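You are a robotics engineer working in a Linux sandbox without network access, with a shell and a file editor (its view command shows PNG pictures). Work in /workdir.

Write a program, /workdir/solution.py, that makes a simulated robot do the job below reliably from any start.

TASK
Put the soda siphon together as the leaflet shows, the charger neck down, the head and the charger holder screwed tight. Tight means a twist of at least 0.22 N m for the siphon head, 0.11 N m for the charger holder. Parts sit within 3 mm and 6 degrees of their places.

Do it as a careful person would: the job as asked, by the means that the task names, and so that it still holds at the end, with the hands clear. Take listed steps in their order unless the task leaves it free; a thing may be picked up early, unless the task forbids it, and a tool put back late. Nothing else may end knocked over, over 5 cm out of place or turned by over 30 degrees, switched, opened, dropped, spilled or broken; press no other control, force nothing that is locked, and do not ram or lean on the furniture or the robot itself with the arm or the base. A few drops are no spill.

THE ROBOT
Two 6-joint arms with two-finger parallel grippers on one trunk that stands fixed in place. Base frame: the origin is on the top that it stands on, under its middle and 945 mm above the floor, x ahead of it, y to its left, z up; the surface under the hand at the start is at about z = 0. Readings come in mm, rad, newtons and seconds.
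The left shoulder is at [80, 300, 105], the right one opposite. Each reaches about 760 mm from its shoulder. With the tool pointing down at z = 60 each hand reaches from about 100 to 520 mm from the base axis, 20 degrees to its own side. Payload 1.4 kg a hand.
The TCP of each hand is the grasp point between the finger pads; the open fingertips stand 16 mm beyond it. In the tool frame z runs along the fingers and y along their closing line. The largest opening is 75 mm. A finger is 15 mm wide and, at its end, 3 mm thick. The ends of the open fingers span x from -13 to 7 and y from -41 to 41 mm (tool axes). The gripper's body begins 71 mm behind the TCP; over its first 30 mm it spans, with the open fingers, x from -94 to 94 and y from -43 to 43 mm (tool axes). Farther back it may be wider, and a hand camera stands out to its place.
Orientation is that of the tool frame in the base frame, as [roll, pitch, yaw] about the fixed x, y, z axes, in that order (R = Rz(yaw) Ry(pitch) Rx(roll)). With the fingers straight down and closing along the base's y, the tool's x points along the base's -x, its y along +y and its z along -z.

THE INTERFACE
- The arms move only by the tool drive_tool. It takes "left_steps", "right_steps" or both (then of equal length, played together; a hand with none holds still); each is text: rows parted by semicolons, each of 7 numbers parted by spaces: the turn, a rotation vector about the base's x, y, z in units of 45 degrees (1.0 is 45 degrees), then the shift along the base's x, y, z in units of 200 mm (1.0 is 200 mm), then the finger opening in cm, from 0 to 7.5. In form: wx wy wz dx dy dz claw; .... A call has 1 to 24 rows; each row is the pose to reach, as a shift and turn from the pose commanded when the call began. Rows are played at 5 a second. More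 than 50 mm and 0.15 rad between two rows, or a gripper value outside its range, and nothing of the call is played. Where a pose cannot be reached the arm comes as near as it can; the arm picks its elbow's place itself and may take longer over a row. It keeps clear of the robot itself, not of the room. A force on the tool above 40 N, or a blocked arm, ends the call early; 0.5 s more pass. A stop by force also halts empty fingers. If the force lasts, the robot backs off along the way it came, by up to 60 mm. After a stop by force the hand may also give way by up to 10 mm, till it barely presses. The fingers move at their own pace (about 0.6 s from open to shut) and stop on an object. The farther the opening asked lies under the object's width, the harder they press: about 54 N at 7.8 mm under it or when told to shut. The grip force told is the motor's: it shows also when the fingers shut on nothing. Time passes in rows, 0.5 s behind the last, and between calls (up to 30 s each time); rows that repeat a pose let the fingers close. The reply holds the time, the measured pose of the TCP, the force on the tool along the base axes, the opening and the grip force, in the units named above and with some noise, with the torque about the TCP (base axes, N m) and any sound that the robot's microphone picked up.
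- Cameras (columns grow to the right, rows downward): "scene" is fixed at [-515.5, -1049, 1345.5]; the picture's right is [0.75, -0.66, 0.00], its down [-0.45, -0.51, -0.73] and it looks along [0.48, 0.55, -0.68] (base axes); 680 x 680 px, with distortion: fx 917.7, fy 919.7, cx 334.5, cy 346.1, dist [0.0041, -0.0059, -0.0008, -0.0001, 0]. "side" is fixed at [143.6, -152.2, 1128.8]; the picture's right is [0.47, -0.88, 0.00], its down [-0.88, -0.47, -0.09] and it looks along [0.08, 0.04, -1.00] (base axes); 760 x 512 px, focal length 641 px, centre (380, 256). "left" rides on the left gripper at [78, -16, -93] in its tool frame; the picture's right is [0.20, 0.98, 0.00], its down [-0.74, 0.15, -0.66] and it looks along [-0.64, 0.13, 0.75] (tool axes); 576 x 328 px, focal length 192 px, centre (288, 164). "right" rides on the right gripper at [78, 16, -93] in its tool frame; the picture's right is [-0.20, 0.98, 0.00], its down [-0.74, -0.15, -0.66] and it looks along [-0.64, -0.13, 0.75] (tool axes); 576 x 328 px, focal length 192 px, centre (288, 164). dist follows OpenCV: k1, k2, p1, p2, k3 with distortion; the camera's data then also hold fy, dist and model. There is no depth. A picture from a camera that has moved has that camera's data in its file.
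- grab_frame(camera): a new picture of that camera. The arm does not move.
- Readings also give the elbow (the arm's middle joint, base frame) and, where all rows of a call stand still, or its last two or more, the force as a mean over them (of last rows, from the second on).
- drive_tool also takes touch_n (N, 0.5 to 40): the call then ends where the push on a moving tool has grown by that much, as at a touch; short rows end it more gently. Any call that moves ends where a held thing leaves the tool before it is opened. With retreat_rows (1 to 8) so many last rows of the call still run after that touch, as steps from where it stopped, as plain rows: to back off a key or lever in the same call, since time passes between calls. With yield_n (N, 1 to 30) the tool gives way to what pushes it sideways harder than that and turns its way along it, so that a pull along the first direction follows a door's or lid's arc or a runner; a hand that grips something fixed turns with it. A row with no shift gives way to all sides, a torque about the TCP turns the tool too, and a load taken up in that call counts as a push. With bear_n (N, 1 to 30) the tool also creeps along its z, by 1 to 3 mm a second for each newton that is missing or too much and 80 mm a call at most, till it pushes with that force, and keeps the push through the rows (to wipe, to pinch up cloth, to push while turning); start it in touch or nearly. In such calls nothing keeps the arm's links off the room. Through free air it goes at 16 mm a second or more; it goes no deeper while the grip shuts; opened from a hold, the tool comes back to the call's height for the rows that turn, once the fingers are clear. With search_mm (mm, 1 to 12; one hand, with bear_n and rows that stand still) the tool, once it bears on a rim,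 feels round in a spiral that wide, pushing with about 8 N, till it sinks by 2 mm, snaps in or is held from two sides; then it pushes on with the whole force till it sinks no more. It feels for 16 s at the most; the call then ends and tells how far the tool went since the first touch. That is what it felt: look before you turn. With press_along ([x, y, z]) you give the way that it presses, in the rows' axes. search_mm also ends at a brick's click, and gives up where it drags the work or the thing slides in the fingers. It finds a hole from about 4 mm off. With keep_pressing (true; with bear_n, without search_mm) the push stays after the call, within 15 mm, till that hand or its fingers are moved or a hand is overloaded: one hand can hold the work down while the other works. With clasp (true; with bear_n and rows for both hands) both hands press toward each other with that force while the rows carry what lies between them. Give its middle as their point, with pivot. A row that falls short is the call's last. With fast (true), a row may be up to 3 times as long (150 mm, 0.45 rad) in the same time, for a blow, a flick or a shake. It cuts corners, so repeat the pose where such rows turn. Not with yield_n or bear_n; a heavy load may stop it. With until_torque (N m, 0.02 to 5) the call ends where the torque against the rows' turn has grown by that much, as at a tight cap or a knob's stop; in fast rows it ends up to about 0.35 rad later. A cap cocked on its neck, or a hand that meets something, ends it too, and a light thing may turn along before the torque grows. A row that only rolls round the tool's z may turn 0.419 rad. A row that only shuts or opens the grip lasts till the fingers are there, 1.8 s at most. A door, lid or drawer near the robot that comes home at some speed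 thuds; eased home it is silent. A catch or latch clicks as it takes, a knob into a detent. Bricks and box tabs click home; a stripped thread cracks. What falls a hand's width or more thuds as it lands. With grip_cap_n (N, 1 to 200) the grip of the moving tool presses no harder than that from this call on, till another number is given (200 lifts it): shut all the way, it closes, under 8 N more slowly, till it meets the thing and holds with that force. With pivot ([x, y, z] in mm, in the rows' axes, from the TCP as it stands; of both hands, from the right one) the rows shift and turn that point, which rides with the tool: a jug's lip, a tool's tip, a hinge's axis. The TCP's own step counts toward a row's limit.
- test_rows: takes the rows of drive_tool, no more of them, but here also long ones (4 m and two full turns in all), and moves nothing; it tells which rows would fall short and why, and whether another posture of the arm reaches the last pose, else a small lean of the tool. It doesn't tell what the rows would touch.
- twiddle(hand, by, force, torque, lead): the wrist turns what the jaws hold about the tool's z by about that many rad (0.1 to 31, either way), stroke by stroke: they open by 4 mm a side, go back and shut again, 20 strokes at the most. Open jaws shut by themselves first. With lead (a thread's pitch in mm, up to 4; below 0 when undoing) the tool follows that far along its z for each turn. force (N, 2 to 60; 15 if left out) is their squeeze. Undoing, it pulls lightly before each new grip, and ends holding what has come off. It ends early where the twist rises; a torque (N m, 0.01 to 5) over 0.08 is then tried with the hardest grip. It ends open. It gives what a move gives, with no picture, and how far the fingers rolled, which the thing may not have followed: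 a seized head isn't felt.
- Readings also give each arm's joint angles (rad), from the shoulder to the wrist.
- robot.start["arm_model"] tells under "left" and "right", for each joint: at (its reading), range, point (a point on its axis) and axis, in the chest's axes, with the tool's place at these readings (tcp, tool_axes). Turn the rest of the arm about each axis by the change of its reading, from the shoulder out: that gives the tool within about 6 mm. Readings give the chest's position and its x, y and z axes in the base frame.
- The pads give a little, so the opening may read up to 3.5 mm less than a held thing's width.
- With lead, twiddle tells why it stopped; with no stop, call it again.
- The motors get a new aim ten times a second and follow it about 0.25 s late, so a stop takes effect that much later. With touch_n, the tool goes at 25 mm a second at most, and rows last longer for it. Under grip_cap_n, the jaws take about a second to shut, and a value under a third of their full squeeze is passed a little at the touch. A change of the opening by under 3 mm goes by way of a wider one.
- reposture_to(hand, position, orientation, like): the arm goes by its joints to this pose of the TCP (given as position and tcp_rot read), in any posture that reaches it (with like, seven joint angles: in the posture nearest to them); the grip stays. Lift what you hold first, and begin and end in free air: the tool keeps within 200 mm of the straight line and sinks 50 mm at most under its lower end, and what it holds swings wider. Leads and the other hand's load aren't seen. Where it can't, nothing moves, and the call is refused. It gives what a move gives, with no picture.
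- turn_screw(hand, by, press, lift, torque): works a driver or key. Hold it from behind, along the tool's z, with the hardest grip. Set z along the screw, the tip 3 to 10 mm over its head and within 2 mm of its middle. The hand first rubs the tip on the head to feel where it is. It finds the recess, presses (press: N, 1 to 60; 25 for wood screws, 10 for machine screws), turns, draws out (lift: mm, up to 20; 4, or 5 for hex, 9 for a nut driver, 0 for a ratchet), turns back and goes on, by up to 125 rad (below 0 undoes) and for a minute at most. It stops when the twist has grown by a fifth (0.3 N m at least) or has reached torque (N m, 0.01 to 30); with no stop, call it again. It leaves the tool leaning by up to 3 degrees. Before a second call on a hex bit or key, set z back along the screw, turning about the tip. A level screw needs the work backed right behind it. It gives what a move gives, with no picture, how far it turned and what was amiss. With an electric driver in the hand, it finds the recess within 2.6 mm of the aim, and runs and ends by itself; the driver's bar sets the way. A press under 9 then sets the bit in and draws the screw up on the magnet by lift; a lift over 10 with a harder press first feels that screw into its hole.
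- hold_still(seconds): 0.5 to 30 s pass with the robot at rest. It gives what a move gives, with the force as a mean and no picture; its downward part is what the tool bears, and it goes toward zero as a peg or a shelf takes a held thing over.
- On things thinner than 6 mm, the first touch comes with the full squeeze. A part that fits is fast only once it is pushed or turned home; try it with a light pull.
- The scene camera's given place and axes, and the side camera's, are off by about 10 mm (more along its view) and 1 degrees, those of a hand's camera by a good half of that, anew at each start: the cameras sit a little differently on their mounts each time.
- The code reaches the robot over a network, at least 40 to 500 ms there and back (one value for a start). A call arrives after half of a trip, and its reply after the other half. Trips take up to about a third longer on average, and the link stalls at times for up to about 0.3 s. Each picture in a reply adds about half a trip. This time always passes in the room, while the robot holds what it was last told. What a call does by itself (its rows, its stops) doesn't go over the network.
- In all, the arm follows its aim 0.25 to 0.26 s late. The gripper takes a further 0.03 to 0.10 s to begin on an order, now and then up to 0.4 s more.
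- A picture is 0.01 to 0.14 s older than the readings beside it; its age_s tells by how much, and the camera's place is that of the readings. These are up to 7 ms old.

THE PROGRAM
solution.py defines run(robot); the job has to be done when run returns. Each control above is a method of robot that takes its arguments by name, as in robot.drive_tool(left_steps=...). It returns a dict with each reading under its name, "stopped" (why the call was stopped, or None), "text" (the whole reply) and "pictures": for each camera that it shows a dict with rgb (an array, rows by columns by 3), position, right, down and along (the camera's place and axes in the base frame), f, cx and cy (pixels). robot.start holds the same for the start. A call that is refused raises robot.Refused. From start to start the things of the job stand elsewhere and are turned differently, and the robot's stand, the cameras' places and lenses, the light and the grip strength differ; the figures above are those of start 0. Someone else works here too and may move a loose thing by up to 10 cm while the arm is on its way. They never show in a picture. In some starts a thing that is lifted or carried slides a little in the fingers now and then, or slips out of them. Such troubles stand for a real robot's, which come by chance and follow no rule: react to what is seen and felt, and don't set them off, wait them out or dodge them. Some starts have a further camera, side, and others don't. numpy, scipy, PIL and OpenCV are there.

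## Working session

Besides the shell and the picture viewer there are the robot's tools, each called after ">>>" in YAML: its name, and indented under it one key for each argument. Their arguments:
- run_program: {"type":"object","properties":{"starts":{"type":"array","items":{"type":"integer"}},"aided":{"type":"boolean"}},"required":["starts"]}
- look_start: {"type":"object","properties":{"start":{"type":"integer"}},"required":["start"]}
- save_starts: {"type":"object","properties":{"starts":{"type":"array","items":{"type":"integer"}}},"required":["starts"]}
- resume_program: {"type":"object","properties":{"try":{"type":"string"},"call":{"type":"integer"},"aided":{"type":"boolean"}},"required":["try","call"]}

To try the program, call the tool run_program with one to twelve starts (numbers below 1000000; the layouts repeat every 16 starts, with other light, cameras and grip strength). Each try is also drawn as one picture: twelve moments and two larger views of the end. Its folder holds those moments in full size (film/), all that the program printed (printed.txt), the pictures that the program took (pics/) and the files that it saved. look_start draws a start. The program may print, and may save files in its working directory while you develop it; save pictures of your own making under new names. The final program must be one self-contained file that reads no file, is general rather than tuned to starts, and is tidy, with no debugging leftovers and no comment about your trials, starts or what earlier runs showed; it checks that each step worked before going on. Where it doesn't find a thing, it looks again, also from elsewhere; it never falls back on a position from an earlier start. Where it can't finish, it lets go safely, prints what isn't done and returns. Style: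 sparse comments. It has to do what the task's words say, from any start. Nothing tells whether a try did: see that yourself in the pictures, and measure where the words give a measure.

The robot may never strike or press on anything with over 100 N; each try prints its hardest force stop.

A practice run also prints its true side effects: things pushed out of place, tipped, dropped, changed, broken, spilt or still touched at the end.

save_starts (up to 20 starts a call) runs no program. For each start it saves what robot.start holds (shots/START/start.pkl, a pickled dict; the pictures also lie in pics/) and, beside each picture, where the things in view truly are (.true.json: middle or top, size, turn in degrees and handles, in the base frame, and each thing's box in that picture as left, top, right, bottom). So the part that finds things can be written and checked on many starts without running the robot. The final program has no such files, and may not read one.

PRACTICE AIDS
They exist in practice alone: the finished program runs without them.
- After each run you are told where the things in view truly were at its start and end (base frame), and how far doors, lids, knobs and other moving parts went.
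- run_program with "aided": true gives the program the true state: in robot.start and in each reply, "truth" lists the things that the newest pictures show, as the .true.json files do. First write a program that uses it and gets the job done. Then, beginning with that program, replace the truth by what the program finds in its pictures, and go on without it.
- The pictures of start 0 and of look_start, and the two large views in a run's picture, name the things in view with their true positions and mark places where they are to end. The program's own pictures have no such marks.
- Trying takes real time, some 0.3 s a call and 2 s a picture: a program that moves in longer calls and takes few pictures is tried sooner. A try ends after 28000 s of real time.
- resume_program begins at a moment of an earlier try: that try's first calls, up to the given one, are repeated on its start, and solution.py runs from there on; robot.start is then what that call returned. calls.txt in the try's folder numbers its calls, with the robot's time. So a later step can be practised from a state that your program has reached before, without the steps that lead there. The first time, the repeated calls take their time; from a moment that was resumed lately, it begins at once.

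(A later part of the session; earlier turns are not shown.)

```bash
cd /workdir; cat src/c_world.py src/d_motion.py
```

```text
# ---------------------------------------------------------------- what is where

CAMERA_AT = np.array([77.9, -15.7, -93.1])
CAMERA_AXES = turn(rotvec([[0.2031, 0.9792, 0], [-0.7385, 0.153, -0.6567], [-0.643, 0.1334, 0.7542]]))
JOINT_OFFSET = np.array([0.9, 0.9, 0.9, 1.2, 1.8, 1.8]) * DEG
JOINT_PLAY = np.array([0.35, 0.3, 0.3, 0.5, 0.7, 0.7]) * DEG
GATE = 6
BLOCK_HALF, PLATE_HALF = np.array([75.0, 30, 26]), np.array([36.0, 100, 10])
MAST = np.c_[beads((0, 0, 110), (-165, 0, 630), 18), np.full(18, 32.0)]


class Arm:
    """`error` holds what the joint readings lack: six lasting offsets, then six of passing play.

    The soft joints have to be commanded by `lead` beyond the readings that they are to come to."""

    def __init__(self, name, side, first):
        self.name, self.side, self.slot = name, side, slice(first, first + 12)
        self.error, self.lead = np.zeros(12), np.zeros(6)
        self.eye = CAMERA_AT * [1, side, 1]
        self.lens = np.diag([side, 1, 1]) @ CAMERA_AXES @ np.diag([1, side, 1])
        self.opening = self.width = FULL_OPEN
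        self.read = self.command = self.force = self.torque = None
        self.white = self.part = self.grip = self.way_out = None
        self.calibrated = False

    @property
    def bias(self):
        return self.error[:6] + self.error[6:]

    @property
    def q(self):
        return self.read + self.bias

    @property
    def aim(self):
        return self.command - self.lead + self.bias

    @property
    def pressing(self):
        return self.force[2] > 7 or norm(self.force[:2]) > 10

    def pose(self):
        return forward(self.q, self.side)

    def balls(self):
        X, radii = arm_balls(self.q, self.side, self.width)
        return np.c_[X.reshape(-1, 3), np.resize(radii, X.size // 3)]

    def gaze(self, X):
        p, R = self.pose()
        return unit(X - p - R @ self.eye)

    def solve(self, p, R):
        return inverse(p, R, self.side, self.bias)

    def reaching(self, p, R):
        return self.solve(p, R)[0]

    def supposed_at(self, q):
        return suppose(self, read=q - self.bias)

    def correct(self, step):
        self.error += step


class Part:
    """A round part; while `arm` carries it, its pose is kept in tool axes."""

    def __init__(self, name, shape, colour=None, coloured=None, p=None):
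        self.name, self.shape, self.hull = name, shape, shape
        self.colour, self.coloured, self.shown = colour, coloured, WHOLE
        self.p, self.axis = p, UP
        self.arm = self.slot = None
        self.lost = False

    def frame(self):
        return self.arm.pose() if self.arm else (np.zeros(3), np.eye(3))

    def pose(self):
        p, R = self.frame()
        return p + R @ self.p, R @ self.axis

    def at(self, z):
        p, axis = self.pose()
        return p + z * axis

    def bounds(self):
        return self.at(self.shape.height / 2), np.hypot(self.shape.height / 2, self.shape.radius) + 1

    def gap(self, X, hull=False):
        p, axis = self.pose()
        return (self.hull if hull else self.shape).gap(norm(across(X - p, axis)), (X - p) @ axis)

    def balls(self):
        """Balls that cover the part, from its lower end up, in the frame that its pose is kept in."""
        ring, balls = compass(8) @ (turn(swing(UP, self.axis))).T, []
        for z in np.linspace(4, self.hull.height - 4, int(self.hull.height / 13)):
            radius = self.hull.radius_at(z) + 1
            size = min(radius, z + 10, 31)
            middles = self.p + z * self.axis + (ring * (radius - size) if radius - size > 5 else np.zeros((1, 3)))
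            balls.append(np.c_[middles, np.full(len(middles), size)])
        return np.vstack(balls)

    def correct(self, step):
        if self.p is not None:
            self.p, self.axis = self.p + step[:3], turn(step[3:]) @ self.axis


class Box:
    lost = False

    def __init__(self, half, p=None):
        self.half, self.p, self.R, self.slot = np.array(half, float), p, np.eye(3), None

    def bounds(self):
        return self.p, norm(self.half)

    def gap(self, X, hull=False):
        d = np.abs((X - self.p) @ self.R) - self.half
        return norm(np.maximum(d, 0)) + np.minimum(d.max(-1), 0)

    def correct(self, step):
        if self.p is not None:
            self.p = self.p + across(step[:3], UP)


def carry(twist, source, target):
    """A shift and turn (6 rows) about `source`, restated about `target`."""
    return np.vstack([twist[:3] - skew(target - source) @ twist[3:], twist[3:]])


class Belief:
    """One Kalman filter over the arms' joint errors and the parts' poses."""

    def __init__(self, arms, parts):
        self.bodies = list(arms) + list(parts)
        self.P = np.diag(np.r_[JOINT_OFFSET, JOINT_PLAY, JOINT_OFFSET, JOINT_PLAY, np.zeros(6 * len(parts))] ** 2)
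        for i, part in enumerate(parts):
            part.slot = slice(24 + 6 * i, 30 + 6 * i)

    def reset(self, part, shift, lean, about=0):
        """Forget a part's past: its point at height `about` is known to `shift`, its axis to `lean`."""
        self.P[part.slot] = self.P[:, part.slot] = 0
        self.loosen(part, shift, lean, about)

    def tie(self, box, part):
        """A box's place is from now on corrected along with a part's."""
        self.P[box.slot] = self.P[part.slot]
        self.P[:, box.slot] = self.P[:, part.slot]

    def loosen(self, part, shift, lean, about=0):
        L = carry(np.diag(np.r_[np.ones(3) * shift, np.ones(3) * lean]), about * part.axis, np.zeros(3))
        self.P[part.slot, part.slot] += L @ L.T

    def wander(self, arm, travel):
        play = slice(arm.slot.start + 6, arm.slot.stop)
        keep = np.exp(-travel / 0.25)
        arm.error[6:] *= keep
        self.P[play] *= keep[:, None]
        self.P[:, play] *= keep
        self.P[play, play] += np.diag(JOINT_PLAY ** 2 * (1 - keep ** 2) + np.minimum(0.5 * travel, 0.1 * DEG) ** 2)

    def twist(self, body, X):
        """How a body moves at X with the filter's state."""
        H = np.zeros((6, len(self.P)))
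        if isinstance(body, Arm):
            H[:, body.slot] = np.tile(carry(jacobian(body.q, body.side), body.pose()[0], X), 2)
            return H
        H[:, body.slot] = carry(np.kron(np.eye(2), body.frame()[1]), body.at(0), X)
        return H + self.twist(body.arm, X) if body.arm else H

    def spread(self, a, b, X, axis=UP):
        """Covariance of two bodies' relative shift at X and their relative lean."""
        H = self.twist(a, X) - self.twist(b, X)
        H[3:] = across(H[3:].T, axis).T
        return H @ self.P @ H.T

    def doubt(self, a, b, X, axis=UP):
        C = self.spread(a, b, X, axis)
        return tuple(np.sqrt(np.linalg.eigvalsh(C[i:i + 3, i:i + 3])[-1]) for i in (0, 3))

    def update(self, H, miss, noise, gate=np.inf):
        S = np.linalg.inv(H @ self.P @ H.T + noise)
        surprise = np.sqrt(miss @ S @ miss)
        if surprise < gate:
            K = self.P @ H.T @ S
            self.P -= K @ H @ self.P
            self.P = (self.P + self.P.T) / 2
            for body in self.bodies:
                body.correct((K @ miss)[body.slot])
        return surprise

    def observe(self, arm, part, sight, eye, gate):
        ray, reach = unit(sight.pivot - eye), norm(sight.pivot - eye)
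        along, sideways = np.outer(ray, ray), np.eye(3) - np.outer(ray, ray)
        noise = np.linalg.inv(sight.info + np.diag([1e-5] * 3 + [1.0] * 3))
        miss = noise @ (sight.info + sight.prior) @ np.r_[sight.shift, rotvec(sight.R)]
        noise[:3, :3] += (0.0015 * reach) ** 2 * sideways + (0.4 / sight.girth * reach) ** 2 * along
        noise[3:, 3:] += (0.25 * DEG) ** 2 * along + (1.0 * DEG) ** 2 * sideways
        return self.update(self.twist(part, sight.pivot) - self.twist(arm, sight.pivot), miss, noise, gate)


class World:
    def __init__(self):
        self.left, self.right = self.arms = Arm('left', 1, 0), Arm('right', -1, 12)
        self.bottle, self.sleeve, self.riser, self.head, self.charger, self.holder = self.parts = (
            Part('bottle', BOTTLE, ((-0.45, 0, 0.02), (0.45, 0.08, 0.08)), (25, 130)),
            Part('measuring sleeve', SLEEVE, ((0, -0.02, -0.02), (0.5, 0.08, 0.08)), (8, 48)),
            Part('riser tube', RISER, ((-0.6, -0.5, -0.5), (0.6, 0.22, 0.18)), (162, 169)),
            Part('siphon head', HEAD, ((-1.25, 0, -0.03), (0.5, 0.1, 0.1)), (6, 36)),
            Part('charger', CHARGER, ((-0.7, 0.22, 0.7), (0.6, 0.13, 0.22)), (26, 58)),
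            Part('charger holder', HOLDER, ((-0.8, 0.95, 0.03), (0.6, 0.3, 0.15)), (10, 54)))
        self.head.hull = HEAD_WITH_LEVER
        self.block, self.leaflet = self.boxes = Box(BLOCK_HALF), Box((157, 218, 49))
        self.belief = Belief(self.arms, self.parts + self.boxes)
        self.stands = [Part('stand', Shape([(r, 0), (r, 100)]), p=np.array(p, float))
                       for r, p in ((52, ARM_BASE), (52, ARM_BASE * [1, -1, 1]), (54, (0, 0, 0)))]
        self.stands += [Box(PLATE_HALF, ARM_BASE * [1, side, 1] + PLATE_HALF * UP) for side in (1, -1)]
        self.readings = None

    def other(self, arm):
        return self.right if arm is self.left else self.left

    def solids(self, *but):
        return [s for s in (*self.parts, *self.boxes, *self.stands) if s.p is not None and s not in but]

    def blockers(self, *but):
        return [s for s in self.solids(*but) if not s.lost]

    def note(self, reply):
        self.readings = {name: value for name, value in reply.items() if name != 'pictures'}
        for arm in self.arms:
            read = np.array(reply[arm.name + '_joint angles'], float)[[0, 1, 3, 4, 5, 6]]
            if arm.read is not None:
                self.belief.wander(arm, np.maximum(np.abs(read - arm.read) - 0.001, 0))
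            arm.read, arm.width = read, reply[arm.name + '_gripper_width']
            arm.force, arm.torque = (np.array(reply[arm.name + key], float) for key in ('_force', '_ft_torque'))

    def hand_view(self, arm, picture):
        """A hand's picture. The camera's seat on the hand is settled by how it sees the open fingers."""
        view = View(picture)
        view.eye, view.R = arm.eye, arm.lens
        if not arm.calibrated and arm.width > FULL_OPEN - 1:
            sight = find_fingers(view)
            if sight.quality > 0.5:
                arm.eye, arm.lens, arm.calibrated = arm.eye - sight.R.T @ sight.shift, arm.lens @ sight.R, True
            view = View(picture)
            view.eye, view.R = arm.eye, arm.lens
        for piece in finger_corners(arm.width) + [HOUSING]:
            view.cover(piece)
        self.aim(arm, view)
        return view

    def aim(self, arm, view, part=None):
        """Give a hand's picture its camera's present place, and tell it what stands in the way."""
        p, R = arm.pose()
        view.eye, view.R, view.white = p + R @ arm.eye, arm.lens @ R.T, arm.white
        view.balls = np.vstack([self.other(arm).balls(), arm.balls()[:2 * UPPER_BALLS], MAST])
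        view.solids = self.blockers(part)

    def sight(self, arm, view, part):
        self.aim(arm, view, part)
        p, axis = part.pose()
        doubt, lean = self.belief.doubt(part, arm, part.at(np.clip(part.shown, 0, part.shape.height).mean()), axis)
        return find_round(view, part.shape, p, axis, doubt + 1.5, lean + 1.0 * DEG, part.shown)

    def see(self, arm, view, part, stricter=0):
        """Look for a part where it is believed to be; if it is there, learn from it."""
        sight = self.sight(arm, view, part)
        sure = part.arm or part is self.bottle and sight.count > 60
        good = sight.quality > (0.38 if sure else 0.44) + stricter and sight.count >= 20
        return good and self.belief.observe(arm, part, sight, view.eye, GATE) < GATE

    def unsettle(self, part, shift, lean):
        """Allow that a part has slid between the jaws, or else over the counter."""
        normal, about = (np.array([0, 1, 0]), -part.p @ part.axis) if part.arm else (UP, part.shape.height / 2)
        self.belief.loosen(part, shift * (1 - 0.9 * normal), lean * (0.1 + 0.9 * normal), about)

    def follow(self, arm, view, part):
        """Like `see`, but the part may have slid a little. A held one that is mostly hidden is not sought farther."""
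        if self.see(arm, view, part):
            return True
        if part.arm and len(view.visible(*view.edge_points(part.shape, *part.pose()))[0]) < 30:
            return False
        kept = self.belief.P.copy()
        self.unsettle(part, 6, 8 * DEG)
        seen = self.see(arm, view, part, 0.1)
        if not seen:
            self.belief.P = kept
        return seen


# ---------------------------------------------------------------- moving about

ROW_SHIFT, ROW_TURN, MOST_ROWS, TRAVEL_ROWS = 36.0, 0.12, 24, 14
CEILING = 205.0


def strides(p, R):
    """Shift and turn between the poses that follow each other along the last pose axis."""
    cos = (dot(R[..., 1:, :, :], R[..., :-1, :, :]).sum(-1) - 1) / 2
    return norm(np.diff(p, axis=-2)), np.arccos(np.clip(cos, -1, 1))


class Rig(World):
    def __init__(self, robot):
        super().__init__()
        self.robot, self.random = robot, np.random.default_rng(0)
        self.note(robot.start)
        for arm in self.arms:
            arm.command = arm.read

    def picture(self, arm):
        return self.robot.grab_frame(camera=arm.name)['pictures'][arm.name]

    def look(self, arm, *parts):
        """Take a picture by hand; returns those of the parts that are seen about where they should be."""
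        view = self.hand_view(arm, self.picture(arm))
        return [part for part in parts if self.follow(arm, view, part)]

    def drive(self, arm, commands, openings, **options):
        """One call of the robot; tells whether all its rows were played."""
        (p0, R0), (p, R) = forward(arm.command, arm.side), forward(commands, arm.side)
        table = np.c_[rotvec(R @ R0.T) / (45 * DEG), (p - p0) / 200, np.array(openings) / 10]
        steps = '; '.join(' '.join(f'{x:.5f}' for x in row) for row in table)
        try:
            reply = self.robot.drive_tool(**{arm.name + '_steps': steps}, **options)
        except self.robot.Refused as refusal:
            raise Trouble(f'a move of the {arm.name} arm was refused: {refusal}') from None
        self.note(reply)
        short = reply['stopped'] or 'out of reach' in reply['text']
        if reply['stopped']:
            arm.lead = np.zeros(6)
        arm.command = arm.read + arm.lead if short else commands[-1]
        for hand in self.arms:
            if hand.part and hand.opening == 0 and hand.width < hand.grip.width - 7:
                raise Trouble(f'the {self.lose(hand).name} slipped out of the {hand.name} hand')
        if reply['stopped']:
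            raise Trouble(reply['stopped'])
        return not short

    def play(self, arm, path, keep=0.8, openings=None, most=MOST_ROWS, **options):
        """Drive through joint angles. The arm rests short of its aim; all but `keep` of that is made up later."""
        path = np.asarray(path) - arm.bias
        commands = np.clip(path + arm.lead, JOINT_LOW, JOINT_HIGH)
        openings = np.full(len(path), arm.opening) if openings is None else np.array(openings, float)
        arm.opening = openings[-1]
        calls = np.array_split(np.arange(len(path)), -(-len(path) // most))
        if all(self.drive(arm, commands[rows], openings[rows], **options) for rows in calls) and keep < 1:
            arm.lead = arm.command - arm.read - keep * np.clip(path[-1] - arm.read, -DEG, DEG)

    def ease(self, arm):
        """Take the command back to where the arm is, so that it presses on nothing and nothing springs."""
        rows = min(int(np.abs(arm.command - arm.read).max() / (1.5 * DEG)) + 1, MOST_ROWS)
        arm.lead = np.zeros(6)
        self.drive(arm, beads(arm.command, arm.read, rows + 1)[1:], [arm.opening] * rows)

    def glide(self, arm, p, R=None, step=ROW_SHIFT, about=None, **options):
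        """Go toward a pose as far as the arm reaches; the point `about` (else the TCP) goes straight."""
        p0, R0 = arm.pose()
        R = R0 if R is None else R
        lever = np.zeros(3) if about is None else R0.T @ (about - p0)
        w = rotvec(R @ R0.T)
        n = int(max((norm(p - p0) + norm(lever) * norm(w) / 2) / step, norm(w) / ROW_TURN)) + 1
        t = np.arange(1, n + 1)[:, None] / n
        Rs = turn(t * w) @ R0
        q, room = arm.solve((p0 + R0 @ lever) * (1 - t) + (p + R @ lever) * t - Rs @ lever, Rs)
        within = np.minimum.accumulate(room) > -0.12
        if within.any():
            self.play(arm, q[within], **options)

    def nudge(self, arm, shift, **options):
        self.glide(arm, arm.pose()[0] + shift, **options)

    def jaws(self, arm, opening, **options):
        self.play(arm, [arm.aim] * 2, 1, [opening] * 2, **options)

    def settle(self, arm, p, R, about=None, within=0.35):
        """Glide to a pose and repeat that until the readings agree, or the hand meets something."""
        lever = np.zeros(3) if about is None else arm.pose()[1].T @ (about - arm.pose()[0])
        for _ in range(4):
            self.glide(arm, p, R, 8, about, keep=0.35)
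            if arm.pressing:
                return self.ease(arm)
            at, turned = arm.pose()
            about = at + turned @ lever
            if norm((about - p - R @ lever) * [1, 1, 0.3]) < within:
                return

    def attach(self, arm, part):
        """The jaws have shut on a part and so centred it."""
        p, R = arm.pose()
        z = -arm.grip.p @ arm.grip.axis
        held, part.axis = R.T @ (part.at(z) - p) * [1, 0, 1], unit(R.T @ part.axis * [1, 0, 1])
        part.p, part.arm, arm.part = held - z * part.axis, arm, part
        self.belief.reset(part, np.array([1.5, 0.5, 1.5]), np.array([1, 2, 1]) * DEG, z)

    def detach(self, arm):
        part = arm.part
        part.p, part.axis = part.pose()
        part.arm = arm.part = None
        self.belief.reset(part, 4, 3 * DEG, part.shape.height / 2)
        return part

    def lose(self, arm):
        """What a hand held has fallen: onto the bottle if it was over it, else onto the counter."""
        part, arm.lead = self.detach(arm), np.zeros(6)
        over = part is not self.bottle and norm(across(part.p - self.bottle.p, UP)) < 25
        part.p, part.lost = np.r_[part.p[:2], min(part.p[2], self.bottle.hull.height - 25) * over], True
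        return part

    def gaps(self, arm, q, opening=None, load=None, touching=()):
        """For each pose and each ball of the arm, the distance to the nearest thing.

        The hand may meet what is in `touching`, and its fingers may then come down to the counter."""
        X, radii = arm_balls(q, arm.side, arm.width if opening is None else opening, load)
        floor = X[..., 2] - 4
        floor[..., BODY_BALLS:] += 26 if touching else 14
        gap = np.minimum(ball_gap(X, np.vstack([self.other(arm).balls(), MAST])), floor)
        gap = np.minimum(gap, np.minimum(670 - X[..., 0], 720 - np.abs(X[..., 1])))
        for solid in self.solids(arm.part):
            middle, size = solid.bounds()
            near = norm(X - middle) - radii < size + 70
            near[..., :UPPER_BALLS] &= solid is not self.stands[arm is self.right]
            near[..., LINK_BALLS:] &= solid not in touching
            gap[near] = np.minimum(gap[near], solid.gap(X[near], hull=True))
        own = norm(X[..., LINK_BALLS:, None, :] - X[..., None, :UPPER_BALLS:2, :]).min(-1) - 46
        gap[..., LINK_BALLS:] = np.minimum(gap[..., LINK_BALLS:], own)
        return gap - radii

    def way(self, arm, goal, attempt):
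        """Joint angles of a short way that keeps well clear and high; the bottle goes upright and low."""
        load, start, heavy = arm.part.balls() if arm.part else None, arm.q, arm.part is self.bottle
        ends, end_gaps = arm_balls(np.array([start, goal]), arm.side, arm.width, load)[0], self.gaps(
            arm, np.array([start, goal]), load=load)

        def through(vias, n):
            stops = np.concatenate([[[start]] * len(vias), vias, [[goal]] * len(vias)], 1)
            t = np.sin(np.arange(n)[:, None] / n * np.pi / 2) ** 2
            legs = stops[:, :-1, None] * (1 - t) + stops[:, 1:, None] * t
            q = np.concatenate([legs.reshape(len(vias), -1, 6), stops[:, -1:]], 1)
            p, R = forward(q, arm.side)
            if heavy:
                R = turn(swing(R @ arm.part.axis, UP)) @ R
            exact, room = arm.solve(p, R)
            return exact if heavy else q, p, R, room

        def spare(q, wanted):
            """The gap beyond the wanted one, of which less is asked near a tight start or goal."""
            away = norm(arm_balls(q, arm.side, arm.width, load)[0][..., None, :, :] - ends)
            need = np.minimum(wanted, (end_gaps - 3 + wanted / 80 * away).min(-2))
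            return (self.gaps(arm, q, load=load) - need).min(-1)

        def cost(vias):
            q, p, R, room = through(vias, 8)
            shift, swung = strides(p, R)
            lowest = p[..., 2] + (-20 if load is None else np.minimum(R[..., 2, :] @ arm.part.p, -20))
            price = 1 + (np.abs(lowest - 35) if heavy else np.maximum(CEILING - lowest, 0)) / 40
            price += 50 * (room < 0.02) + 1000 * np.maximum(-room, 0) + (np.minimum(spare(q, 40), 0) / -9) ** 3
            return ((shift + 120 * swung) * (price[:, 1:] + price[:, :-1])).sum(1)

        size, (feet, turned) = min(np.abs(goal - start).max(), 0.5), forward(np.array([start, goal]), arm.side)
        best = arm.reaching(feet + 30 * attempt * UP, turned) if attempt % 2 else beads(start, goal, 4)[1:3]
        for spread in np.geomspace(0.5 * size + 0.2 * attempt, 0.08 * size + 0.01, 5 + 4 * attempt):
            noise = spread * self.random.normal(size=(32, 1, 6)) + spread * self.random.normal(size=(32, 2, 6)) / 2
            vias = np.clip(best + noise * (np.arange(32) > 0)[:, None, None], JOINT_LOW, JOINT_HIGH)
            best = vias[cost(vias).argmin()]
        q, p, R, room = (x[0] for x in through(best[None], 80))
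        if spare(q, 14 - 1.5 * attempt).min() < 0 or room.min() < min(0, room[0], room[-1]) - 0.03:
            return None
        shift, swung = strides(p, R)
        along = np.r_[0, np.cumsum(np.maximum(shift / ROW_SHIFT, swung / ROW_TURN) * (2 if heavy else 1))]
        marks = np.linspace(0, along[-1], int(along[-1]) + 2)[1:]
        return np.stack([np.interp(marks, along, angle) for angle in q.T], 1)

    def route(self, arm, goal):
        """Each attempt asks for less room; the later ones pass where the head's lever only might be."""
        for attempt in range(6):
            with suppose(self.head, hull=HEAD if attempt > 2 else HEAD_WITH_LEVER):
                if (path := self.way(arm, goal, attempt)) is not None:
                    return path
        raise Trouble(f'no clear way for the {arm.name} arm')

    def travel(self, arm, goal, opening=None):
        if opening is not None:
            arm.opening = opening
        if np.abs(goal - arm.q).max() < 3 * DEG and (arm.part or abs(arm.opening - arm.width) < 3):
            return
        for allowed in (30, 30, 45):
            with suppose(arm, width=max(arm.width, arm.opening)):
                path = self.route(arm, goal)
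            self.play(arm, path, most=TRAVEL_ROWS)
            if norm(forward(goal, arm.side)[0] - arm.pose()[0]) < allowed:
                return
        raise Trouble(f'the {arm.name} arm does not get through')

    def viewpoint(self, arm, X, reaches, dips, merit, *targets):
        """Joint angles from which the hand's camera has X in plain view; `merit` rates the line of sight."""
        azimuth, reach, dip, off = grid(span(np.pi, 10 * DEG), reaches, np.array(dips) * DEG, [0, 9 * DEG, 18 * DEG]).T
        ray = level(azimuth) * np.cos(dip)[:, None] - UP * np.sin(dip)[:, None]
        eye, R = X - ray * reach[:, None], slanted(level(azimuth), 49 * DEG - dip + off)
        q, room = arm.solve(eye - R @ arm.eye, R)
        ok = np.flatnonzero(room > 0.06)
        gap = self.gaps(arm, q[ok], FULL_OPEN).min(-1)
        ok, gap = ok[gap > 15], gap[gap > 15]
        if not len(ok):
            raise Trouble(f'the {arm.name} hand finds no place to look from')
        blockers = np.vstack([self.other(arm).balls(), MAST]), self.blockers(*targets)
        seen = sum(in_sight(eye[ok], X + dz * UP + 0 * eye[ok], *blockers) for dz in (-12, 0, 12))
        score = seen - (np.maximum(45 - gap, 0) / 20) ** 2 - reach[ok] / 100 - 0.1 * norm(q[ok] - arm.q) - off[ok]
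        return q[ok[(score + 2 * np.minimum(room[ok], 0.2) + merit(ray[ok])).argmax()]]

    def rise(self, arm):
        p, R = arm.pose()
        self.glide(arm, np.r_[p[:2], max(p[2], 215)], slanted(unit(across(-R[:, 0], UP)), 25 * DEG))

    def withdraw(self, arm):
        """Open the jaws and take the fingers away from what they are round."""
        if arm.way_out is not None:
            if arm.opening == 0:
                with suppress(Trouble):
                    self.ease(arm)
            for _ in range(2):
                if arm.opening < arm.grip.opening or arm.width < arm.grip.opening - 5:
                    with suppress(Trouble):
                        self.jaws(arm, arm.grip.opening)
            way_out, arm.way_out = arm.way_out, None
            self.nudge(arm, arm.pose()[1] @ way_out, step=18)

    def parked(self, arm):
        return arm.reaching(np.array([280.0, 330 * arm.side, 300]), slanted(level(0.0), 45 * DEG))

    def park(self, *arms):
        for arm in arms:
            self.withdraw(arm)
        for arm in arms[:-1]:
            with suppress(Trouble):
                self.travel(arm, self.parked(arm), FULL_OPEN)
        for arm in arms[::-1]:
            self.travel(arm, self.parked(arm), FULL_OPEN)
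```

```bash
cd /workdir; cat src/e_search.py; 
```

```text
# ---------------------------------------------------------------- finding things

TOUR = np.array([[5, -15, 94, 82, 116, 87], [38, -7, 86, 79, 88, -6], [70, -1, 82, 80, 70, 59],
                 [77, -6, 87, 81, 96, -86], [84, -3, 100, 76, 139, -109], [30, -39, 120, 82, 120, -110]]) * DEG
COUNTER = grid(np.arange(0, 450, 15.0), np.arange(-400, 450, 15.0), [0.0])
FRINGES = np.array([(x, side * y, 0.0) for x, y in ((40, 140), (480, 170), (260, 500)) for side in (1, -1)])
HOLE_PITCH = 50
BLOCK_TOP = np.array([(1, 1, 2), (-1, 1, 2), (-1, -1, 2), (1, -1, 2)]) * BLOCK_HALF
BOARD = np.array([(-95.0, 210, 1), (-95, -210, 1), (53, -210, 267), (53, 210, 267)])


def on_counter(X):
    return (X[:, 0] > -70) & (X[:, 0] < 620) & (np.abs(X[:, 1]) < 650)


def unlike(rays, earlier):
    """How far lines of sight differ from those used earlier."""
    return 2 * np.minimum(norm(rays[:, None] - np.array(earlier)).min(1), 1) if earlier else 0


@dataclass
class Shot:
    arm: Arm
    readings: dict
    picture: dict
    sights: dict


class Finder(Rig):
    def rests(self, part, fallen):
        """The poses that a part may rest in over the origin: foot, axis and the heights that show."""
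        sunk = {self.riser: 6, self.charger: 36}.get(part)
        rests = [(sunk * UP, UP, (2 * BLOCK_HALF[2] + 1 - sunk, 999)) if sunk else (0 * UP, UP, WHOLE)]
        if fallen:
            azimuths = np.linspace(0, 2 * np.pi, int(min(part.shape.height / 2.4, 60)), endpoint=False)
            rests += [(*part.shape.lying(a), WHOLE) for a in azimuths]
            if part in (self.sleeve, self.head):
                rests.append((part.shape.height * UP, -UP, WHOLE))
            if part is self.charger:
                rests += [(rests[0][0], unit(UP + 0.35 * ahead), rests[0][2]) for ahead in compass(8)]
        return rests

    def shoot(self, arm, parts, fallen, within=on_counter):
        shot = Shot(arm, self.readings, self.picture(arm), {})
        view = self.hand_view(arm, shot.picture)
        bare = view.visible(COUNTER, COUNTER)[0]
        if len(bare) > 100 or len(bare) and arm.white is None:
            arm.white = view.white = np.median(view.read(view.rgb, view.pixels(bare)), 0)
        for part in parts:
            sights = [] if view.white is None else scan(view, part, self.rests(part, fallen), within)
            shot.sights[part] = [s for s in sights if not fallen or min(b.gap(s.pivot) for b in self.stands) > 4]
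        return shot

    def tour(self, parts, fallen):
        """Let both hands look over the whole counter."""
        shots = []
        for arm in self.arms:
            for q in TOUR[self.gaps(arm, TOUR).min(-1) > 15]:
                self.travel(arm, q)
                shots.append(self.shoot(arm, parts, fallen))
            self.park(arm)
        return shots

    def replay(self, shots):
        now = self.readings
        for i, shot in enumerate(shots):
            self.note(shot.readings)
            yield i, shot.arm, self.hand_view(shot.arm, shot.picture)
        self.note(now)

    def agree(self, shots, part):
        """Put a part where its sightings agree best; returns the numbers of the shots that bear that out."""
        found = [(i, s) for i, shot in enumerate(shots) for s in shot.sights[part] if s.merit > 0.3]
        if not found:
            return []
        number, merit, reach, foot, axis = map(np.array, zip(*((i, s.merit, s.reach, *s.rest[:2]) for i, s in found)))
        middle = foot + axis * np.mean(part.coloured)
        apart = norm(middle[:, None] - middle) / (0.13 * np.hypot(reach[:, None], reach))
        weight = np.exp(-apart ** 2 - (norm(axis[:, None] - axis) / 0.4) ** 2) * (merit - 0.3)
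        support = np.array([(weight * (number == i)).max(1) for i in range(len(shots))]).T
        best = support.sum(1).argmax()
        if support[best].sum() < 0.3:
            return []
        weight = weight[best] / reach ** 2
        part.p, part.axis, part.shown = found[weight.argmax()][1].rest
        part.p = part.p + across(weight @ middle / weight.sum() - part.at(np.mean(part.coloured)), UP)
        self.rest(part, 20)
        return np.flatnonzero(support[best] > 0.03)

    def rest(self, part, doubt):
        """A part has come to rest on the counter or in the block, within `doubt` of where it is believed to be."""
        lying, lever = abs(part.axis[2]) < 0.5, part is self.head
        lean = 8 if lying and lever else 4 if part.shown != WHOLE else 1.5 if lying or part is self.sleeve else 0.3
        shift = np.array([doubt, doubt, 3 if lying and lever else 0.5])
        self.belief.reset(part, shift, np.array([lean, lean, 10]) * DEG, np.mean(part.coloured) * lying)

    def find(self, shots, parts):
        """Find parts in shots, and measure them anew in the shots that show them; returns those still missing."""
        showing = {part: self.agree(shots, part) for part in parts}
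        seen = set()
        for i, arm, view in self.replay(shots):
            seen |= {part for part in parts if i in showing[part] and self.see(arm, view, part)}
        for part in parts:
            part.lost = part not in seen
            if part.lost:
                part.p = None
        return [part for part in parts if part.lost]

    def fit_frame(self, shots, corners, places, steps):
        """The place (x, y, turn) of a rectangle: the best of those given, then of others round it."""
        for slack in (3, 1):
            score = sum(frame_score(view, corners, places, slack) for _, _, view in self.replay(shots))
            best = places[score.argmax()]
            places = best + grid(*(span(1.5 * step, step / 4) for step in steps))
        return best

    def find_block(self, shots, part):
        x, y, offset, yaw = grid([-5, 0, 5], [-5, 0, 5], [0, HOLE_PITCH], span(np.pi, 4 * DEG)).T
        places = np.c_[part.p[:2] + np.c_[x, y] + offset[:, None] * level(yaw)[:, :2], yaw]
        x, y, yaw = self.fit_frame(shots, BLOCK_TOP, places, (4, 4, 3 * DEG))
        self.block.p, self.block.R = np.array([x, y, BLOCK_HALF[2]]), turn(yaw * UP)
        self.belief.tie(self.block, part)

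    def find_leaflet(self, shots):
        places = grid(np.arange(380, 700, 16.0), span(500, 16), span(28 * DEG, 4 * DEG))
        x, y, yaw = self.fit_frame(shots, BOARD, places, (16, 16, 4 * DEG))
        self.leaflet.R = turn(yaw * UP) @ basis(unit(BOARD[3] - BOARD[0]), [0, -1, 0])
        self.leaflet.p = np.array([x, y, 0]) + turn(yaw * UP) @ BOARD.mean(0) + 37 * self.leaflet.R[:, 2]
        self.belief.tie(self.leaflet, self.bottle)

    def survey(self):
        for arm in self.arms:
            if arm.name in self.robot.start['pictures']:
                self.hand_view(arm, self.robot.start['pictures'][arm.name])
            self.rise(arm)
        for arm in self.arms:
            self.travel(arm, TOUR[0], FULL_OPEN)
        shots = self.tour(self.parts, False)
        self.find(shots, self.parts)
        self.find_leaflet(shots)
        if not (self.riser.lost and self.charger.lost):
            self.find_block(shots, self.charger if self.riser.lost else self.riser)

    def peer(self, part, shots, spot):
        """Add shots of a spot on the counter, pausing after each hand's."""
        spot, rays = across(spot, UP), []
        for arm in sorted(self.arms, key=lambda a: -a.side * spot[1]):
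            before = len(shots)
            for _ in range(2):
                with suppress(Trouble):
                    q = self.viewpoint(arm, spot + 20 * UP, [290, 340], [38, 50, 62, 74],
                                       lambda ray: unlike(ray, rays) - ray[:, 2])
                    self.travel(arm, q, FULL_OPEN)
                    shots.append(self.shoot(arm, [part], True, lambda X: on_counter(X) & (norm(X - spot) < 280)))
                    rays.append(arm.gaze(spot))
            if len(shots) > before:
                self.park(arm)
                yield

    def search(self, part, shots):
        """Add shots, pausing now and then: of a part's last place, the whole counter and its fringes."""
        followed = []

        def follow_up():
            clues = [s for shot in shots for s in shot.sights[part]
                     if s.merit > 0.4 and all(norm(s.pivot - spot) > 50 for spot in followed)]
            if clues:
                followed.append(max(clues, key=lambda s: s.merit).pivot)
                yield from self.peer(part, shots, followed[-1])

        if part.p is not None and part is not self.bottle:
            yield from self.peer(part, shots, part.at(part.shape.height / 2))
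            yield from follow_up()
        shots += self.tour([part], True)
        yield
        yield from follow_up()
        for spot in FRINGES if part is not self.bottle else ():
            yield from self.peer(part, shots, spot)
            yield from follow_up()

    def locate(self, part):
        shots = []
        if all(self.find(shots, [part]) for _ in self.search(part, shots)):
            raise Trouble(f'the {part.name} is nowhere to be seen')
        if part.shown != WHOLE and (self.block.p is None or self.block.gap(part.at(8)) > -8):
            self.find_block(shots, part)
```

```bash
cd /workdir; cat src/f_handle.py; 
```

```text
# ---------------------------------------------------------------- picking up and putting down

SPINS = np.arange(48) * 7.5 * DEG
GOOD, POOR = 0.6, 0.2
MIDDLE = np.array([280.0, 0, 0])
PAD = beads(beads((-50, 0, -45), (-9, 0, 12), 20), beads((10, 0, -45), (10, 0, 16), 20), 20).reshape(-1, 3)

Stance = namedtuple('Stance', 'merit R')
Move = namedtuple('Move', 'merit arm grip')


@dataclass(eq=False)
class Grip:
    """A part's pose in tool axes, its width there, the grip's force, and how much less good it is than others.

    A `low` grip is for a lying part. Only a `final` one leaves room to put the part on the bottle."""
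    p: np.ndarray
    axis: np.ndarray
    width: float
    force: float
    cost: float = 0
    low: bool = False
    final: bool = True

    @classmethod
    def on(cls, shape, force, z, tilt, short=0, **rest):
        """At height z, the fingers `tilt` degrees off the part's axis and `short` of it."""
        axis = -np.array([np.sin(tilt * DEG), 0, np.cos(tilt * DEG)])
        width = 2 * shape.radius_at(min(z, shape.height - 3))
        return cls(short * unit(across(UP, axis)) - z * axis, axis, width, force, **rest)

    @property
    def opening(self):
        return min(self.width + (16 if self.low else 28), FULL_OPEN)

    @property
    def z(self):
        return -self.p @ self.axis


def grips(shape, force, *places):
    return [Grip.on(shape, force, *place, cost=0.04 * i) for i, place in enumerate(places)]


def low_grips(shape, force, final, *others):
    """Grips at these heights of a lying part, but for those in which the pads would meet a wider piece of it."""
    (foot, axis), found = shape.lying(0.0), []
    for z in (final, *others):
        for tilt in (90, -90, 76, -76, 104, -104, 62, -62, 118, -118):
            slope = turn([0, np.sign(tilt) * np.arcsin(axis[2]), 0])
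            down = slope @ unit(across(UP, Grip.on(shape, force, z, tilt).axis))
            short = max((FINGER @ down).max() + 1.5 - foot[2] - z * axis[2], 2)
            grip = Grip.on(shape, force, z, tilt, short, cost=0.1 + abs(abs(tilt) - 90) / 300, low=True,
                           final=z >= final and abs(tilt) <= 90)
            X = PAD + [0, grip.width / 2 + 1, 0] - grip.p
            if (norm(across(X, grip.axis)) > shape.radius_at(X @ grip.axis)).all():
                found.append(grip)
    return found


GRIPS = {
    'bottle': grips(BOTTLE, 200, (183, 50, 5), (184, 35, 3), (180, 65, 5), (116, 90, 4), (124, 90, 4), (122, -90, 4)),
    'measuring sleeve': grips(SLEEVE, 15, (56, 35, 1), (56, 50, 2), (60, 42, 2), (55, 65, 4), (54, 78, 4), (54, 90, 4)),
    'riser tube': grips(RISER, 20, (165, 55, 1), (165, 65, 4), (165, 78, 6), (164, 90, 6)),
    'siphon head': grips(HEAD, 40, (67, 42, 4), (65.5, 55, 4.5), (68, 25, 2), (62, 75, 4), (59, 90, 2)),
    'charger': grips(CHARGER, 15, (53, 35), (52, 50), (50, 70, 7), (50, 90, 7)),
    'charger holder': grips(HOLDER, 30, (50, 55), (51, 40), (54, 25), (48, 70, 3), (45, 90, 3))}
LOW_GRIPS = {
    'bottle': low_grips(BOTTLE, 200, 120),
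    'measuring sleeve': low_grips(SLEEVE, 15, 55, 28, 10),
    'riser tube': low_grips(RISER, 20, 165, 135, 100, 65),
    'siphon head': low_grips(HEAD, 40, 59, 63),
    'charger': low_grips(CHARGER, 15, 50, 26),
    'charger holder': low_grips(HOLDER, 30, 45, 28, 12)}


def onto(held, p, axis, R):
    """The tool pose nearest to the axes R that has what it holds at (p, axis)."""
    R = turn(swing(R @ held.axis, axis)) @ R
    return p - R @ held.p, R


def way_out(R):
    return unit(UP / 2 - R[..., 2])


def tip_height(p, R, opening):
    return p[..., 2] + (R[..., 2, :] @ np.vstack(finger_corners(opening)).T).min(-1)


def top_merit(stances):
    return max(stance.merit for stance in stances.values())


def best_move(takes, puts):
    """The arm and grip that suit both ends of a move best."""
    moves = [Move(min(take.merit, puts[key].merit) + 0.05 * (take.merit + puts[key].merit) - key[1].cost, *key)
             for key, take in takes.items() if key in puts and min(take.merit, puts[key].merit) > 0]
    return max(moves, key=lambda move: move.merit, default=Move(-1, None, None))


class Handler(Finder):
    def __init__(self, robot):
        super().__init__(robot)
        self.setbacks = Counter()

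    def stance(self, arm, grip, p, axis, lifts, touching):
        """The best tool axes for having a part at (p, axis), coming from behind and rising by `lifts`."""
        sideways = np.cross(UP, axis) if abs(axis[2]) < 0.9 else [0, 1, 0]
        R = turn(SPINS[:, None] * axis) @ basis(axis, sideways) @ basis(grip.axis, [0, 1, 0]).T
        tcp = p - R @ grip.p
        q, room = arm.solve(np.array([tcp + d * way_out(R) for d in (0, 30, 65)] + [tcp + h * UP for h in lifts]), R)
        room = room.min(0)
        ok = np.flatnonzero((room > 0.02) & (tip_height(tcp, R, grip.opening) > 0.5))
        if not len(ok):
            return Stance(-1, None)
        gap, room = self.gaps(arm, q[:, ok], grip.opening, touching=touching).min((0, 2)), room[ok]
        merit = np.minimum(np.minimum((gap + 2) / 17, room / 0.15), 1)
        strain = 0.04 * np.abs(q[0, ok, 5]) + max(norm(p[:2] - ARM_BASE[:2] * [1, arm.side]) - 450, 0) / 900
        merit *= 1 + 0.005 * np.minimum(gap, 40) + 0.4 * np.minimum(room, 0.4) - strain
        return Stance(merit.max(), R[ok[merit.argmax()]])

    def stances(self, keys, p, axis, lifts, touching):
        return {(arm, grip): self.stance(arm, grip, p, axis, lifts, touching) for arm, grip in keys}

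    def ways_to_hold(self, part):
        capped = part is self.bottle and part.shape.height > 205
        choice = GRIPS[part.name] + (LOW_GRIPS[part.name] if part.axis[2] < 0.5 else [])
        return [(arm, grip) for arm in self.arms for grip in choice if not (capped and grip.z > 150)]

    def on_bottle(self, part):
        if part is self.bottle or part.p is None or self.bottle.p is None:
            return False
        return norm(across(part.at(0) - self.bottle.p, UP)) < 25 and part.at(part.shape.height)[2] > 150

    def loose(self, part):
        return part is not self.bottle and part.p is not None and part.shown == WHOLE and not self.on_bottle(part)

    def neighbours(self, part):
        return [other for other in self.parts
                if other is not part and self.loose(other) and norm(other.bounds()[0] - part.bounds()[0]) < 140]

    def lift(self, part):
        """How far a part has to rise to be free."""
        if self.on_bottle(part):
            return max(self.bottle.hull.height + 20 - part.at(0)[2], 1)
        return 40 + 0.7 * max(part.shown[0], 0)

    def takes(self, part, gone=()):
        touching = [part, *gone, self.bottle] if self.on_bottle(part) else [part, *gone]
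        takes = self.stances(self.ways_to_hold(part), *part.pose(), [self.lift(part)], touching)
        return {key: Stance(merit * 0.6 ** self.setbacks[key], R) for key, (merit, R) in takes.items()}

    def approach(self, arm, part, grip, R):
        """Bring the open fingers round a part, looking on the way."""
        p, R = onto(grip, *part.pose(), R)
        q, room = arm.solve(p + np.outer([65, 55, 45], way_out(R)), R)
        self.travel(arm, q[np.minimum(room, 0.1).argmax()], grip.opening)
        self.unsettle(part, 4, 3 * DEG)
        for stage, back in enumerate((22, 0, 0, 0, 0, 0)):
            if not self.look(arm, part) and not self.look(arm, part):
                part.lost = True
                raise Trouble(f'the {part.name} is not where it was')
            p, R = onto(grip, *part.pose(), R)
            if stage > 1 and norm((p - arm.pose()[0]) * [1, 1, 0.8]) < stage:
                return
            arm.grip, arm.way_out = grip, R.T @ way_out(R) * 50
            self.settle(arm, p + back * way_out(R), R, within=1.5 if back else 0.7)
            self.unsettle(part, 0.7, 0.5 * DEG)
        raise Trouble(f'the {arm.name} hand does not get round the {part.name}')

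    def touch_down(self, arm):
        """Sink until the fingertips meet the counter, and learn their height from that."""
        (p, R), free = arm.pose(), np.clip(arm.force[2], 0, 3)
        for depth in (2, 4, 6, 8, 10):
            self.glide(arm, p - depth * UP, R, keep=1)
            if arm.force[2] > free + 2.5:
                miss = -tip_height(*arm.pose(), arm.width)
                self.belief.update(self.belief.twist(arm, p)[2:3], np.array([miss]), 2 * np.eye(1), 4)
                break
        self.ease(arm)

    def shut(self, arm, part):
        for _ in range(2):
            self.jaws(arm, 0, grip_cap_n=arm.grip.force)
            if abs(arm.width - arm.grip.width + 1.5) < 3:
                return
        part.lost = True
        raise Trouble(f'the {arm.name} hand has not got the {part.name}')

    def pick(self, arm, part, grip, R):
        try:
            self.approach(arm, part, grip, R)
            if tip_height(*arm.pose(), arm.width) < 6 and part is not self.head:
                self.touch_down(arm)
            self.shut(arm, part)
        except Trouble:
            self.setbacks[arm, grip] += 1
            raise
        lift = self.lift(part)
        self.attach(arm, part)
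        self.look(arm, part)
        p, R = arm.pose()
        self.glide(arm, p + lift * UP, R, step=10)
        if arm.pose()[0][2] < p[2] + lift - 6:
            self.glide(arm, p + lift * UP, R, step=10, keep=0.2)
        part.shown = WHOLE
        self.unsettle(part, 1, 2 * DEG)
        self.look(arm, part)

    def held(self, arm):
        return replace(arm.grip, p=arm.part.p, axis=arm.part.axis)

    def let_go(self, arm):
        part = self.detach(arm)
        self.withdraw(arm)
        return part

    def put_down(self, arm, p, axis):
        part = arm.part
        merit, R = self.stance(arm, self.held(arm), p + 8 * UP, axis, [27], [part])
        if merit <= 0:
            raise Trouble(f'the {part.name} cannot be put down there')
        self.travel(arm, arm.reaching(*onto(part, p + 35 * UP, axis, R)))
        for height in (12, -3 * axis[2]):
            self.unsettle(part, 1.5, 2 * DEG)
            self.look(arm, part)
            self.settle(arm, *onto(part, p + height * UP, axis, arm.pose()[1]), within=1)
        self.let_go(arm)
        part.p, part.axis = np.r_[part.p[:2], p[2]], axis
        self.rest(part, 4)
        part.lost = not self.look(arm, part)
        if part.lost:
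            raise Trouble(f'the {part.name} did not stay where it was put')

    def free_rests(self, part, spots):
        """Poses on the counter, clear of all else, that a part may be put down in, with what speaks against each."""
        rests = [(0 * UP, UP, 0)] if part not in (self.riser, self.charger) else []
        if part is not self.bottle:
            rests += [(*part.shape.lying(a), 0.3 if part is self.head else 0.05) for a in np.arange(8) * np.pi / 4]
        for spot in spots:
            for foot, axis, cost in rests:
                with suppose(part, p=spot + foot, axis=axis):
                    balls = part.balls()
                if min((solid.gap(balls[:, :3], hull=True) - balls[:, 3]).min() for solid in self.solids(part)) > 20:
                    yield spot + foot, axis, cost

    def detour(self, part, takes, puts):
        """A move to a place on the counter from which the part is better to take: merit, move and pose."""
        spots = grid(np.arange(170, 400, 45.0), span(180, 45), [0])
        spots = spots[np.argsort(norm(spots - MIDDLE) + 0.3 * norm(spots - part.at(0)))]
        first_keys, second_keys = ([key for key in ends if ends[key].merit > 0] for ends in (takes, puts))
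        best = -1, None, None
        for tried, (p, axis, cost) in enumerate(self.free_rests(part, spots) if second_keys else ()):
            first = best_move(takes, self.stances(first_keys, p, axis, [35], [part]))
            if first.merit - cost > best[0]:
                second = best_move(self.stances(second_keys, p, axis, [40], [part]), puts)
                merit = min(first.merit, max(second.merit, 0.3)) - cost
                best = max(best, (merit, first, (p, axis)), key=lambda b: b[0])
            if best[0] > 1 - 0.005 * tried:
                break
        return best

    def shoves(self, part):
        """Ways to push a part into the open with the shut fingertips: merit, arm, tool axes, start and end."""
        balls, middle = part.balls(), part.at(part.shape.height / 2)
        X, radii = balls[:, :3] - middle, balls[:, 3]
        azimuth, tilt = grid(span(np.pi, 20 * DEG), np.array([0, 20, 40, 55]) * DEG).T
        R, height = slanted(level(azimuth), tilt), 0.75 * part.shape.height if part.axis[2] < -0.9 else 4
        p = across(middle - 16 * R[..., 2], UP) + np.outer(height - tip_height(0 * UP, R, 0), UP)
        for ahead in compass(16):
            back = (radii - X @ ahead)[np.abs(X @ np.cross(UP, ahead)) < radii + 8].max()
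            slid = middle + X + np.linspace(0, back + 45, 5)[:, None, None] * ahead
            clear = np.array([(solid.gap(slid, hull=True) - radii).min(-1) for solid in self.solids(part)])
            if (clear < np.minimum(clear[:, :1], 8) - 3).any():
                continue
            gain = min(clear[:, -1].min(), 90) / 60 - max(norm(slid[-1].mean(0) - MIDDLE) - 130, 0) / 60
            start, end = p - (back + 12) * ahead, p + 45 * ahead
            stops = np.array([start + 70 * UP, start + 30 * UP, start, (start + end) / 2, end, end + 70 * UP])
            for arm in self.arms:
                q, room = arm.solve(stops, R)
                ok = np.flatnonzero(room.min(0) > 0.04)
                gap = np.r_[self.gaps(arm, q[:3, ok], 0), self.gaps(arm, q[3:, ok], 0, touching=[part])].min((0, 2))
                merit = np.minimum(gap, 14) / 10 + 2 * np.minimum(room.min(0)[ok], 0.2) - 0.3 * tilt[ok] + gain
                yield from ((m, arm, R[i], start[i], end[i]) for m, i in zip(merit[gap > 2], ok[gap > 2]))

    def shove(self, part):
        """Push a part that is hard to get hold of out into the open; one that stands upside down falls over."""
        best = max(self.shoves(part), key=lambda shove: shove[0] + self.random.uniform(0, 0.2), default=None)
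        if best is None:
            return False
        _, arm, R, start, end = best
        self.travel(arm, arm.reaching(start + 70 * UP, R), 0)
        part.lost = True
        try:
            self.settle(arm, start + 25 * UP, R, within=1.5)
            self.settle(arm, start, R, within=1.5)
            self.glide(arm, end, R, step=5)
            part.p = part.p + across(end - start, UP) / 2
        finally:
            self.nudge(arm, 70 * UP, step=18)
        self.park(arm)
        self.locate(part)
        return True

    def make_room(self, part):
        """Push a part that is hard to get hold of, or its neighbours, away. These may have been knocked elsewhere."""
        for other in self.neighbours(part):
            with suppress(Trouble):
                self.locate(other)
        for _ in range(3):
            merit = top_merit(self.takes(part))
            if merit > POOR or not any(map(self.shove, [part] + self.neighbours(part) * bool(merit <= 0))):
                break

    def fetch(self, part, puts):
        """Pick a part up so that it can go to the stances `puts`; if need be, put it down elsewhere first."""
        if self.loose(part) and top_merit(self.takes(part)) <= POOR:
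            self.make_room(part)
        for detours in range(3):
            takes = self.takes(part)
            move = best_move(takes, puts)
            if move.merit >= GOOD or detours == 2:
                break
            merit, first, pose = self.detour(part, takes, puts)
            if first is None or move.merit > max(merit - 0.4, 0):
                break
            self.pick(first.arm, part, first.grip, takes[first.arm, first.grip].R)
            self.put_down(first.arm, *pose)
            self.park(first.arm)
        if move.arm is None:
            part.lost = self.loose(part)
            raise Trouble(f'neither hand can take the {part.name} to its place')
        self.pick(move.arm, part, move.grip, takes[move.arm, move.grip].R)
        return move.arm

    def set_aside(self, arm):
        part, held = arm.part, self.held(arm)
        if self.on_bottle(part):
            self.nudge(arm, self.lift(part) * UP, step=10)
        spots = grid(np.arange(130, 430, 40.0), span(400, 40), [0])
        spots = spots[np.argsort(norm(spots - part.at(0)) + self.random.uniform(0, 150, len(spots)))]
        for tried, (p, axis, _) in enumerate(self.free_rests(part, spots)):
            if self.stance(arm, held, p + 8 * UP, axis, [27], [part]).merit > max(1.1 - 0.005 * tried, 0.1):
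                return self.put_down(arm, p, axis)
        raise Trouble(f'there is no place to put the {part.name} down')

    def empty_hands(self):
        """Put down on the counter what a hand still holds, and park both."""
        for arm in self.arms:
            if arm.part:
                with suppress(Trouble):
                    self.park(self.other(arm))
                self.set_aside(arm)
        self.park(*self.arms)
```

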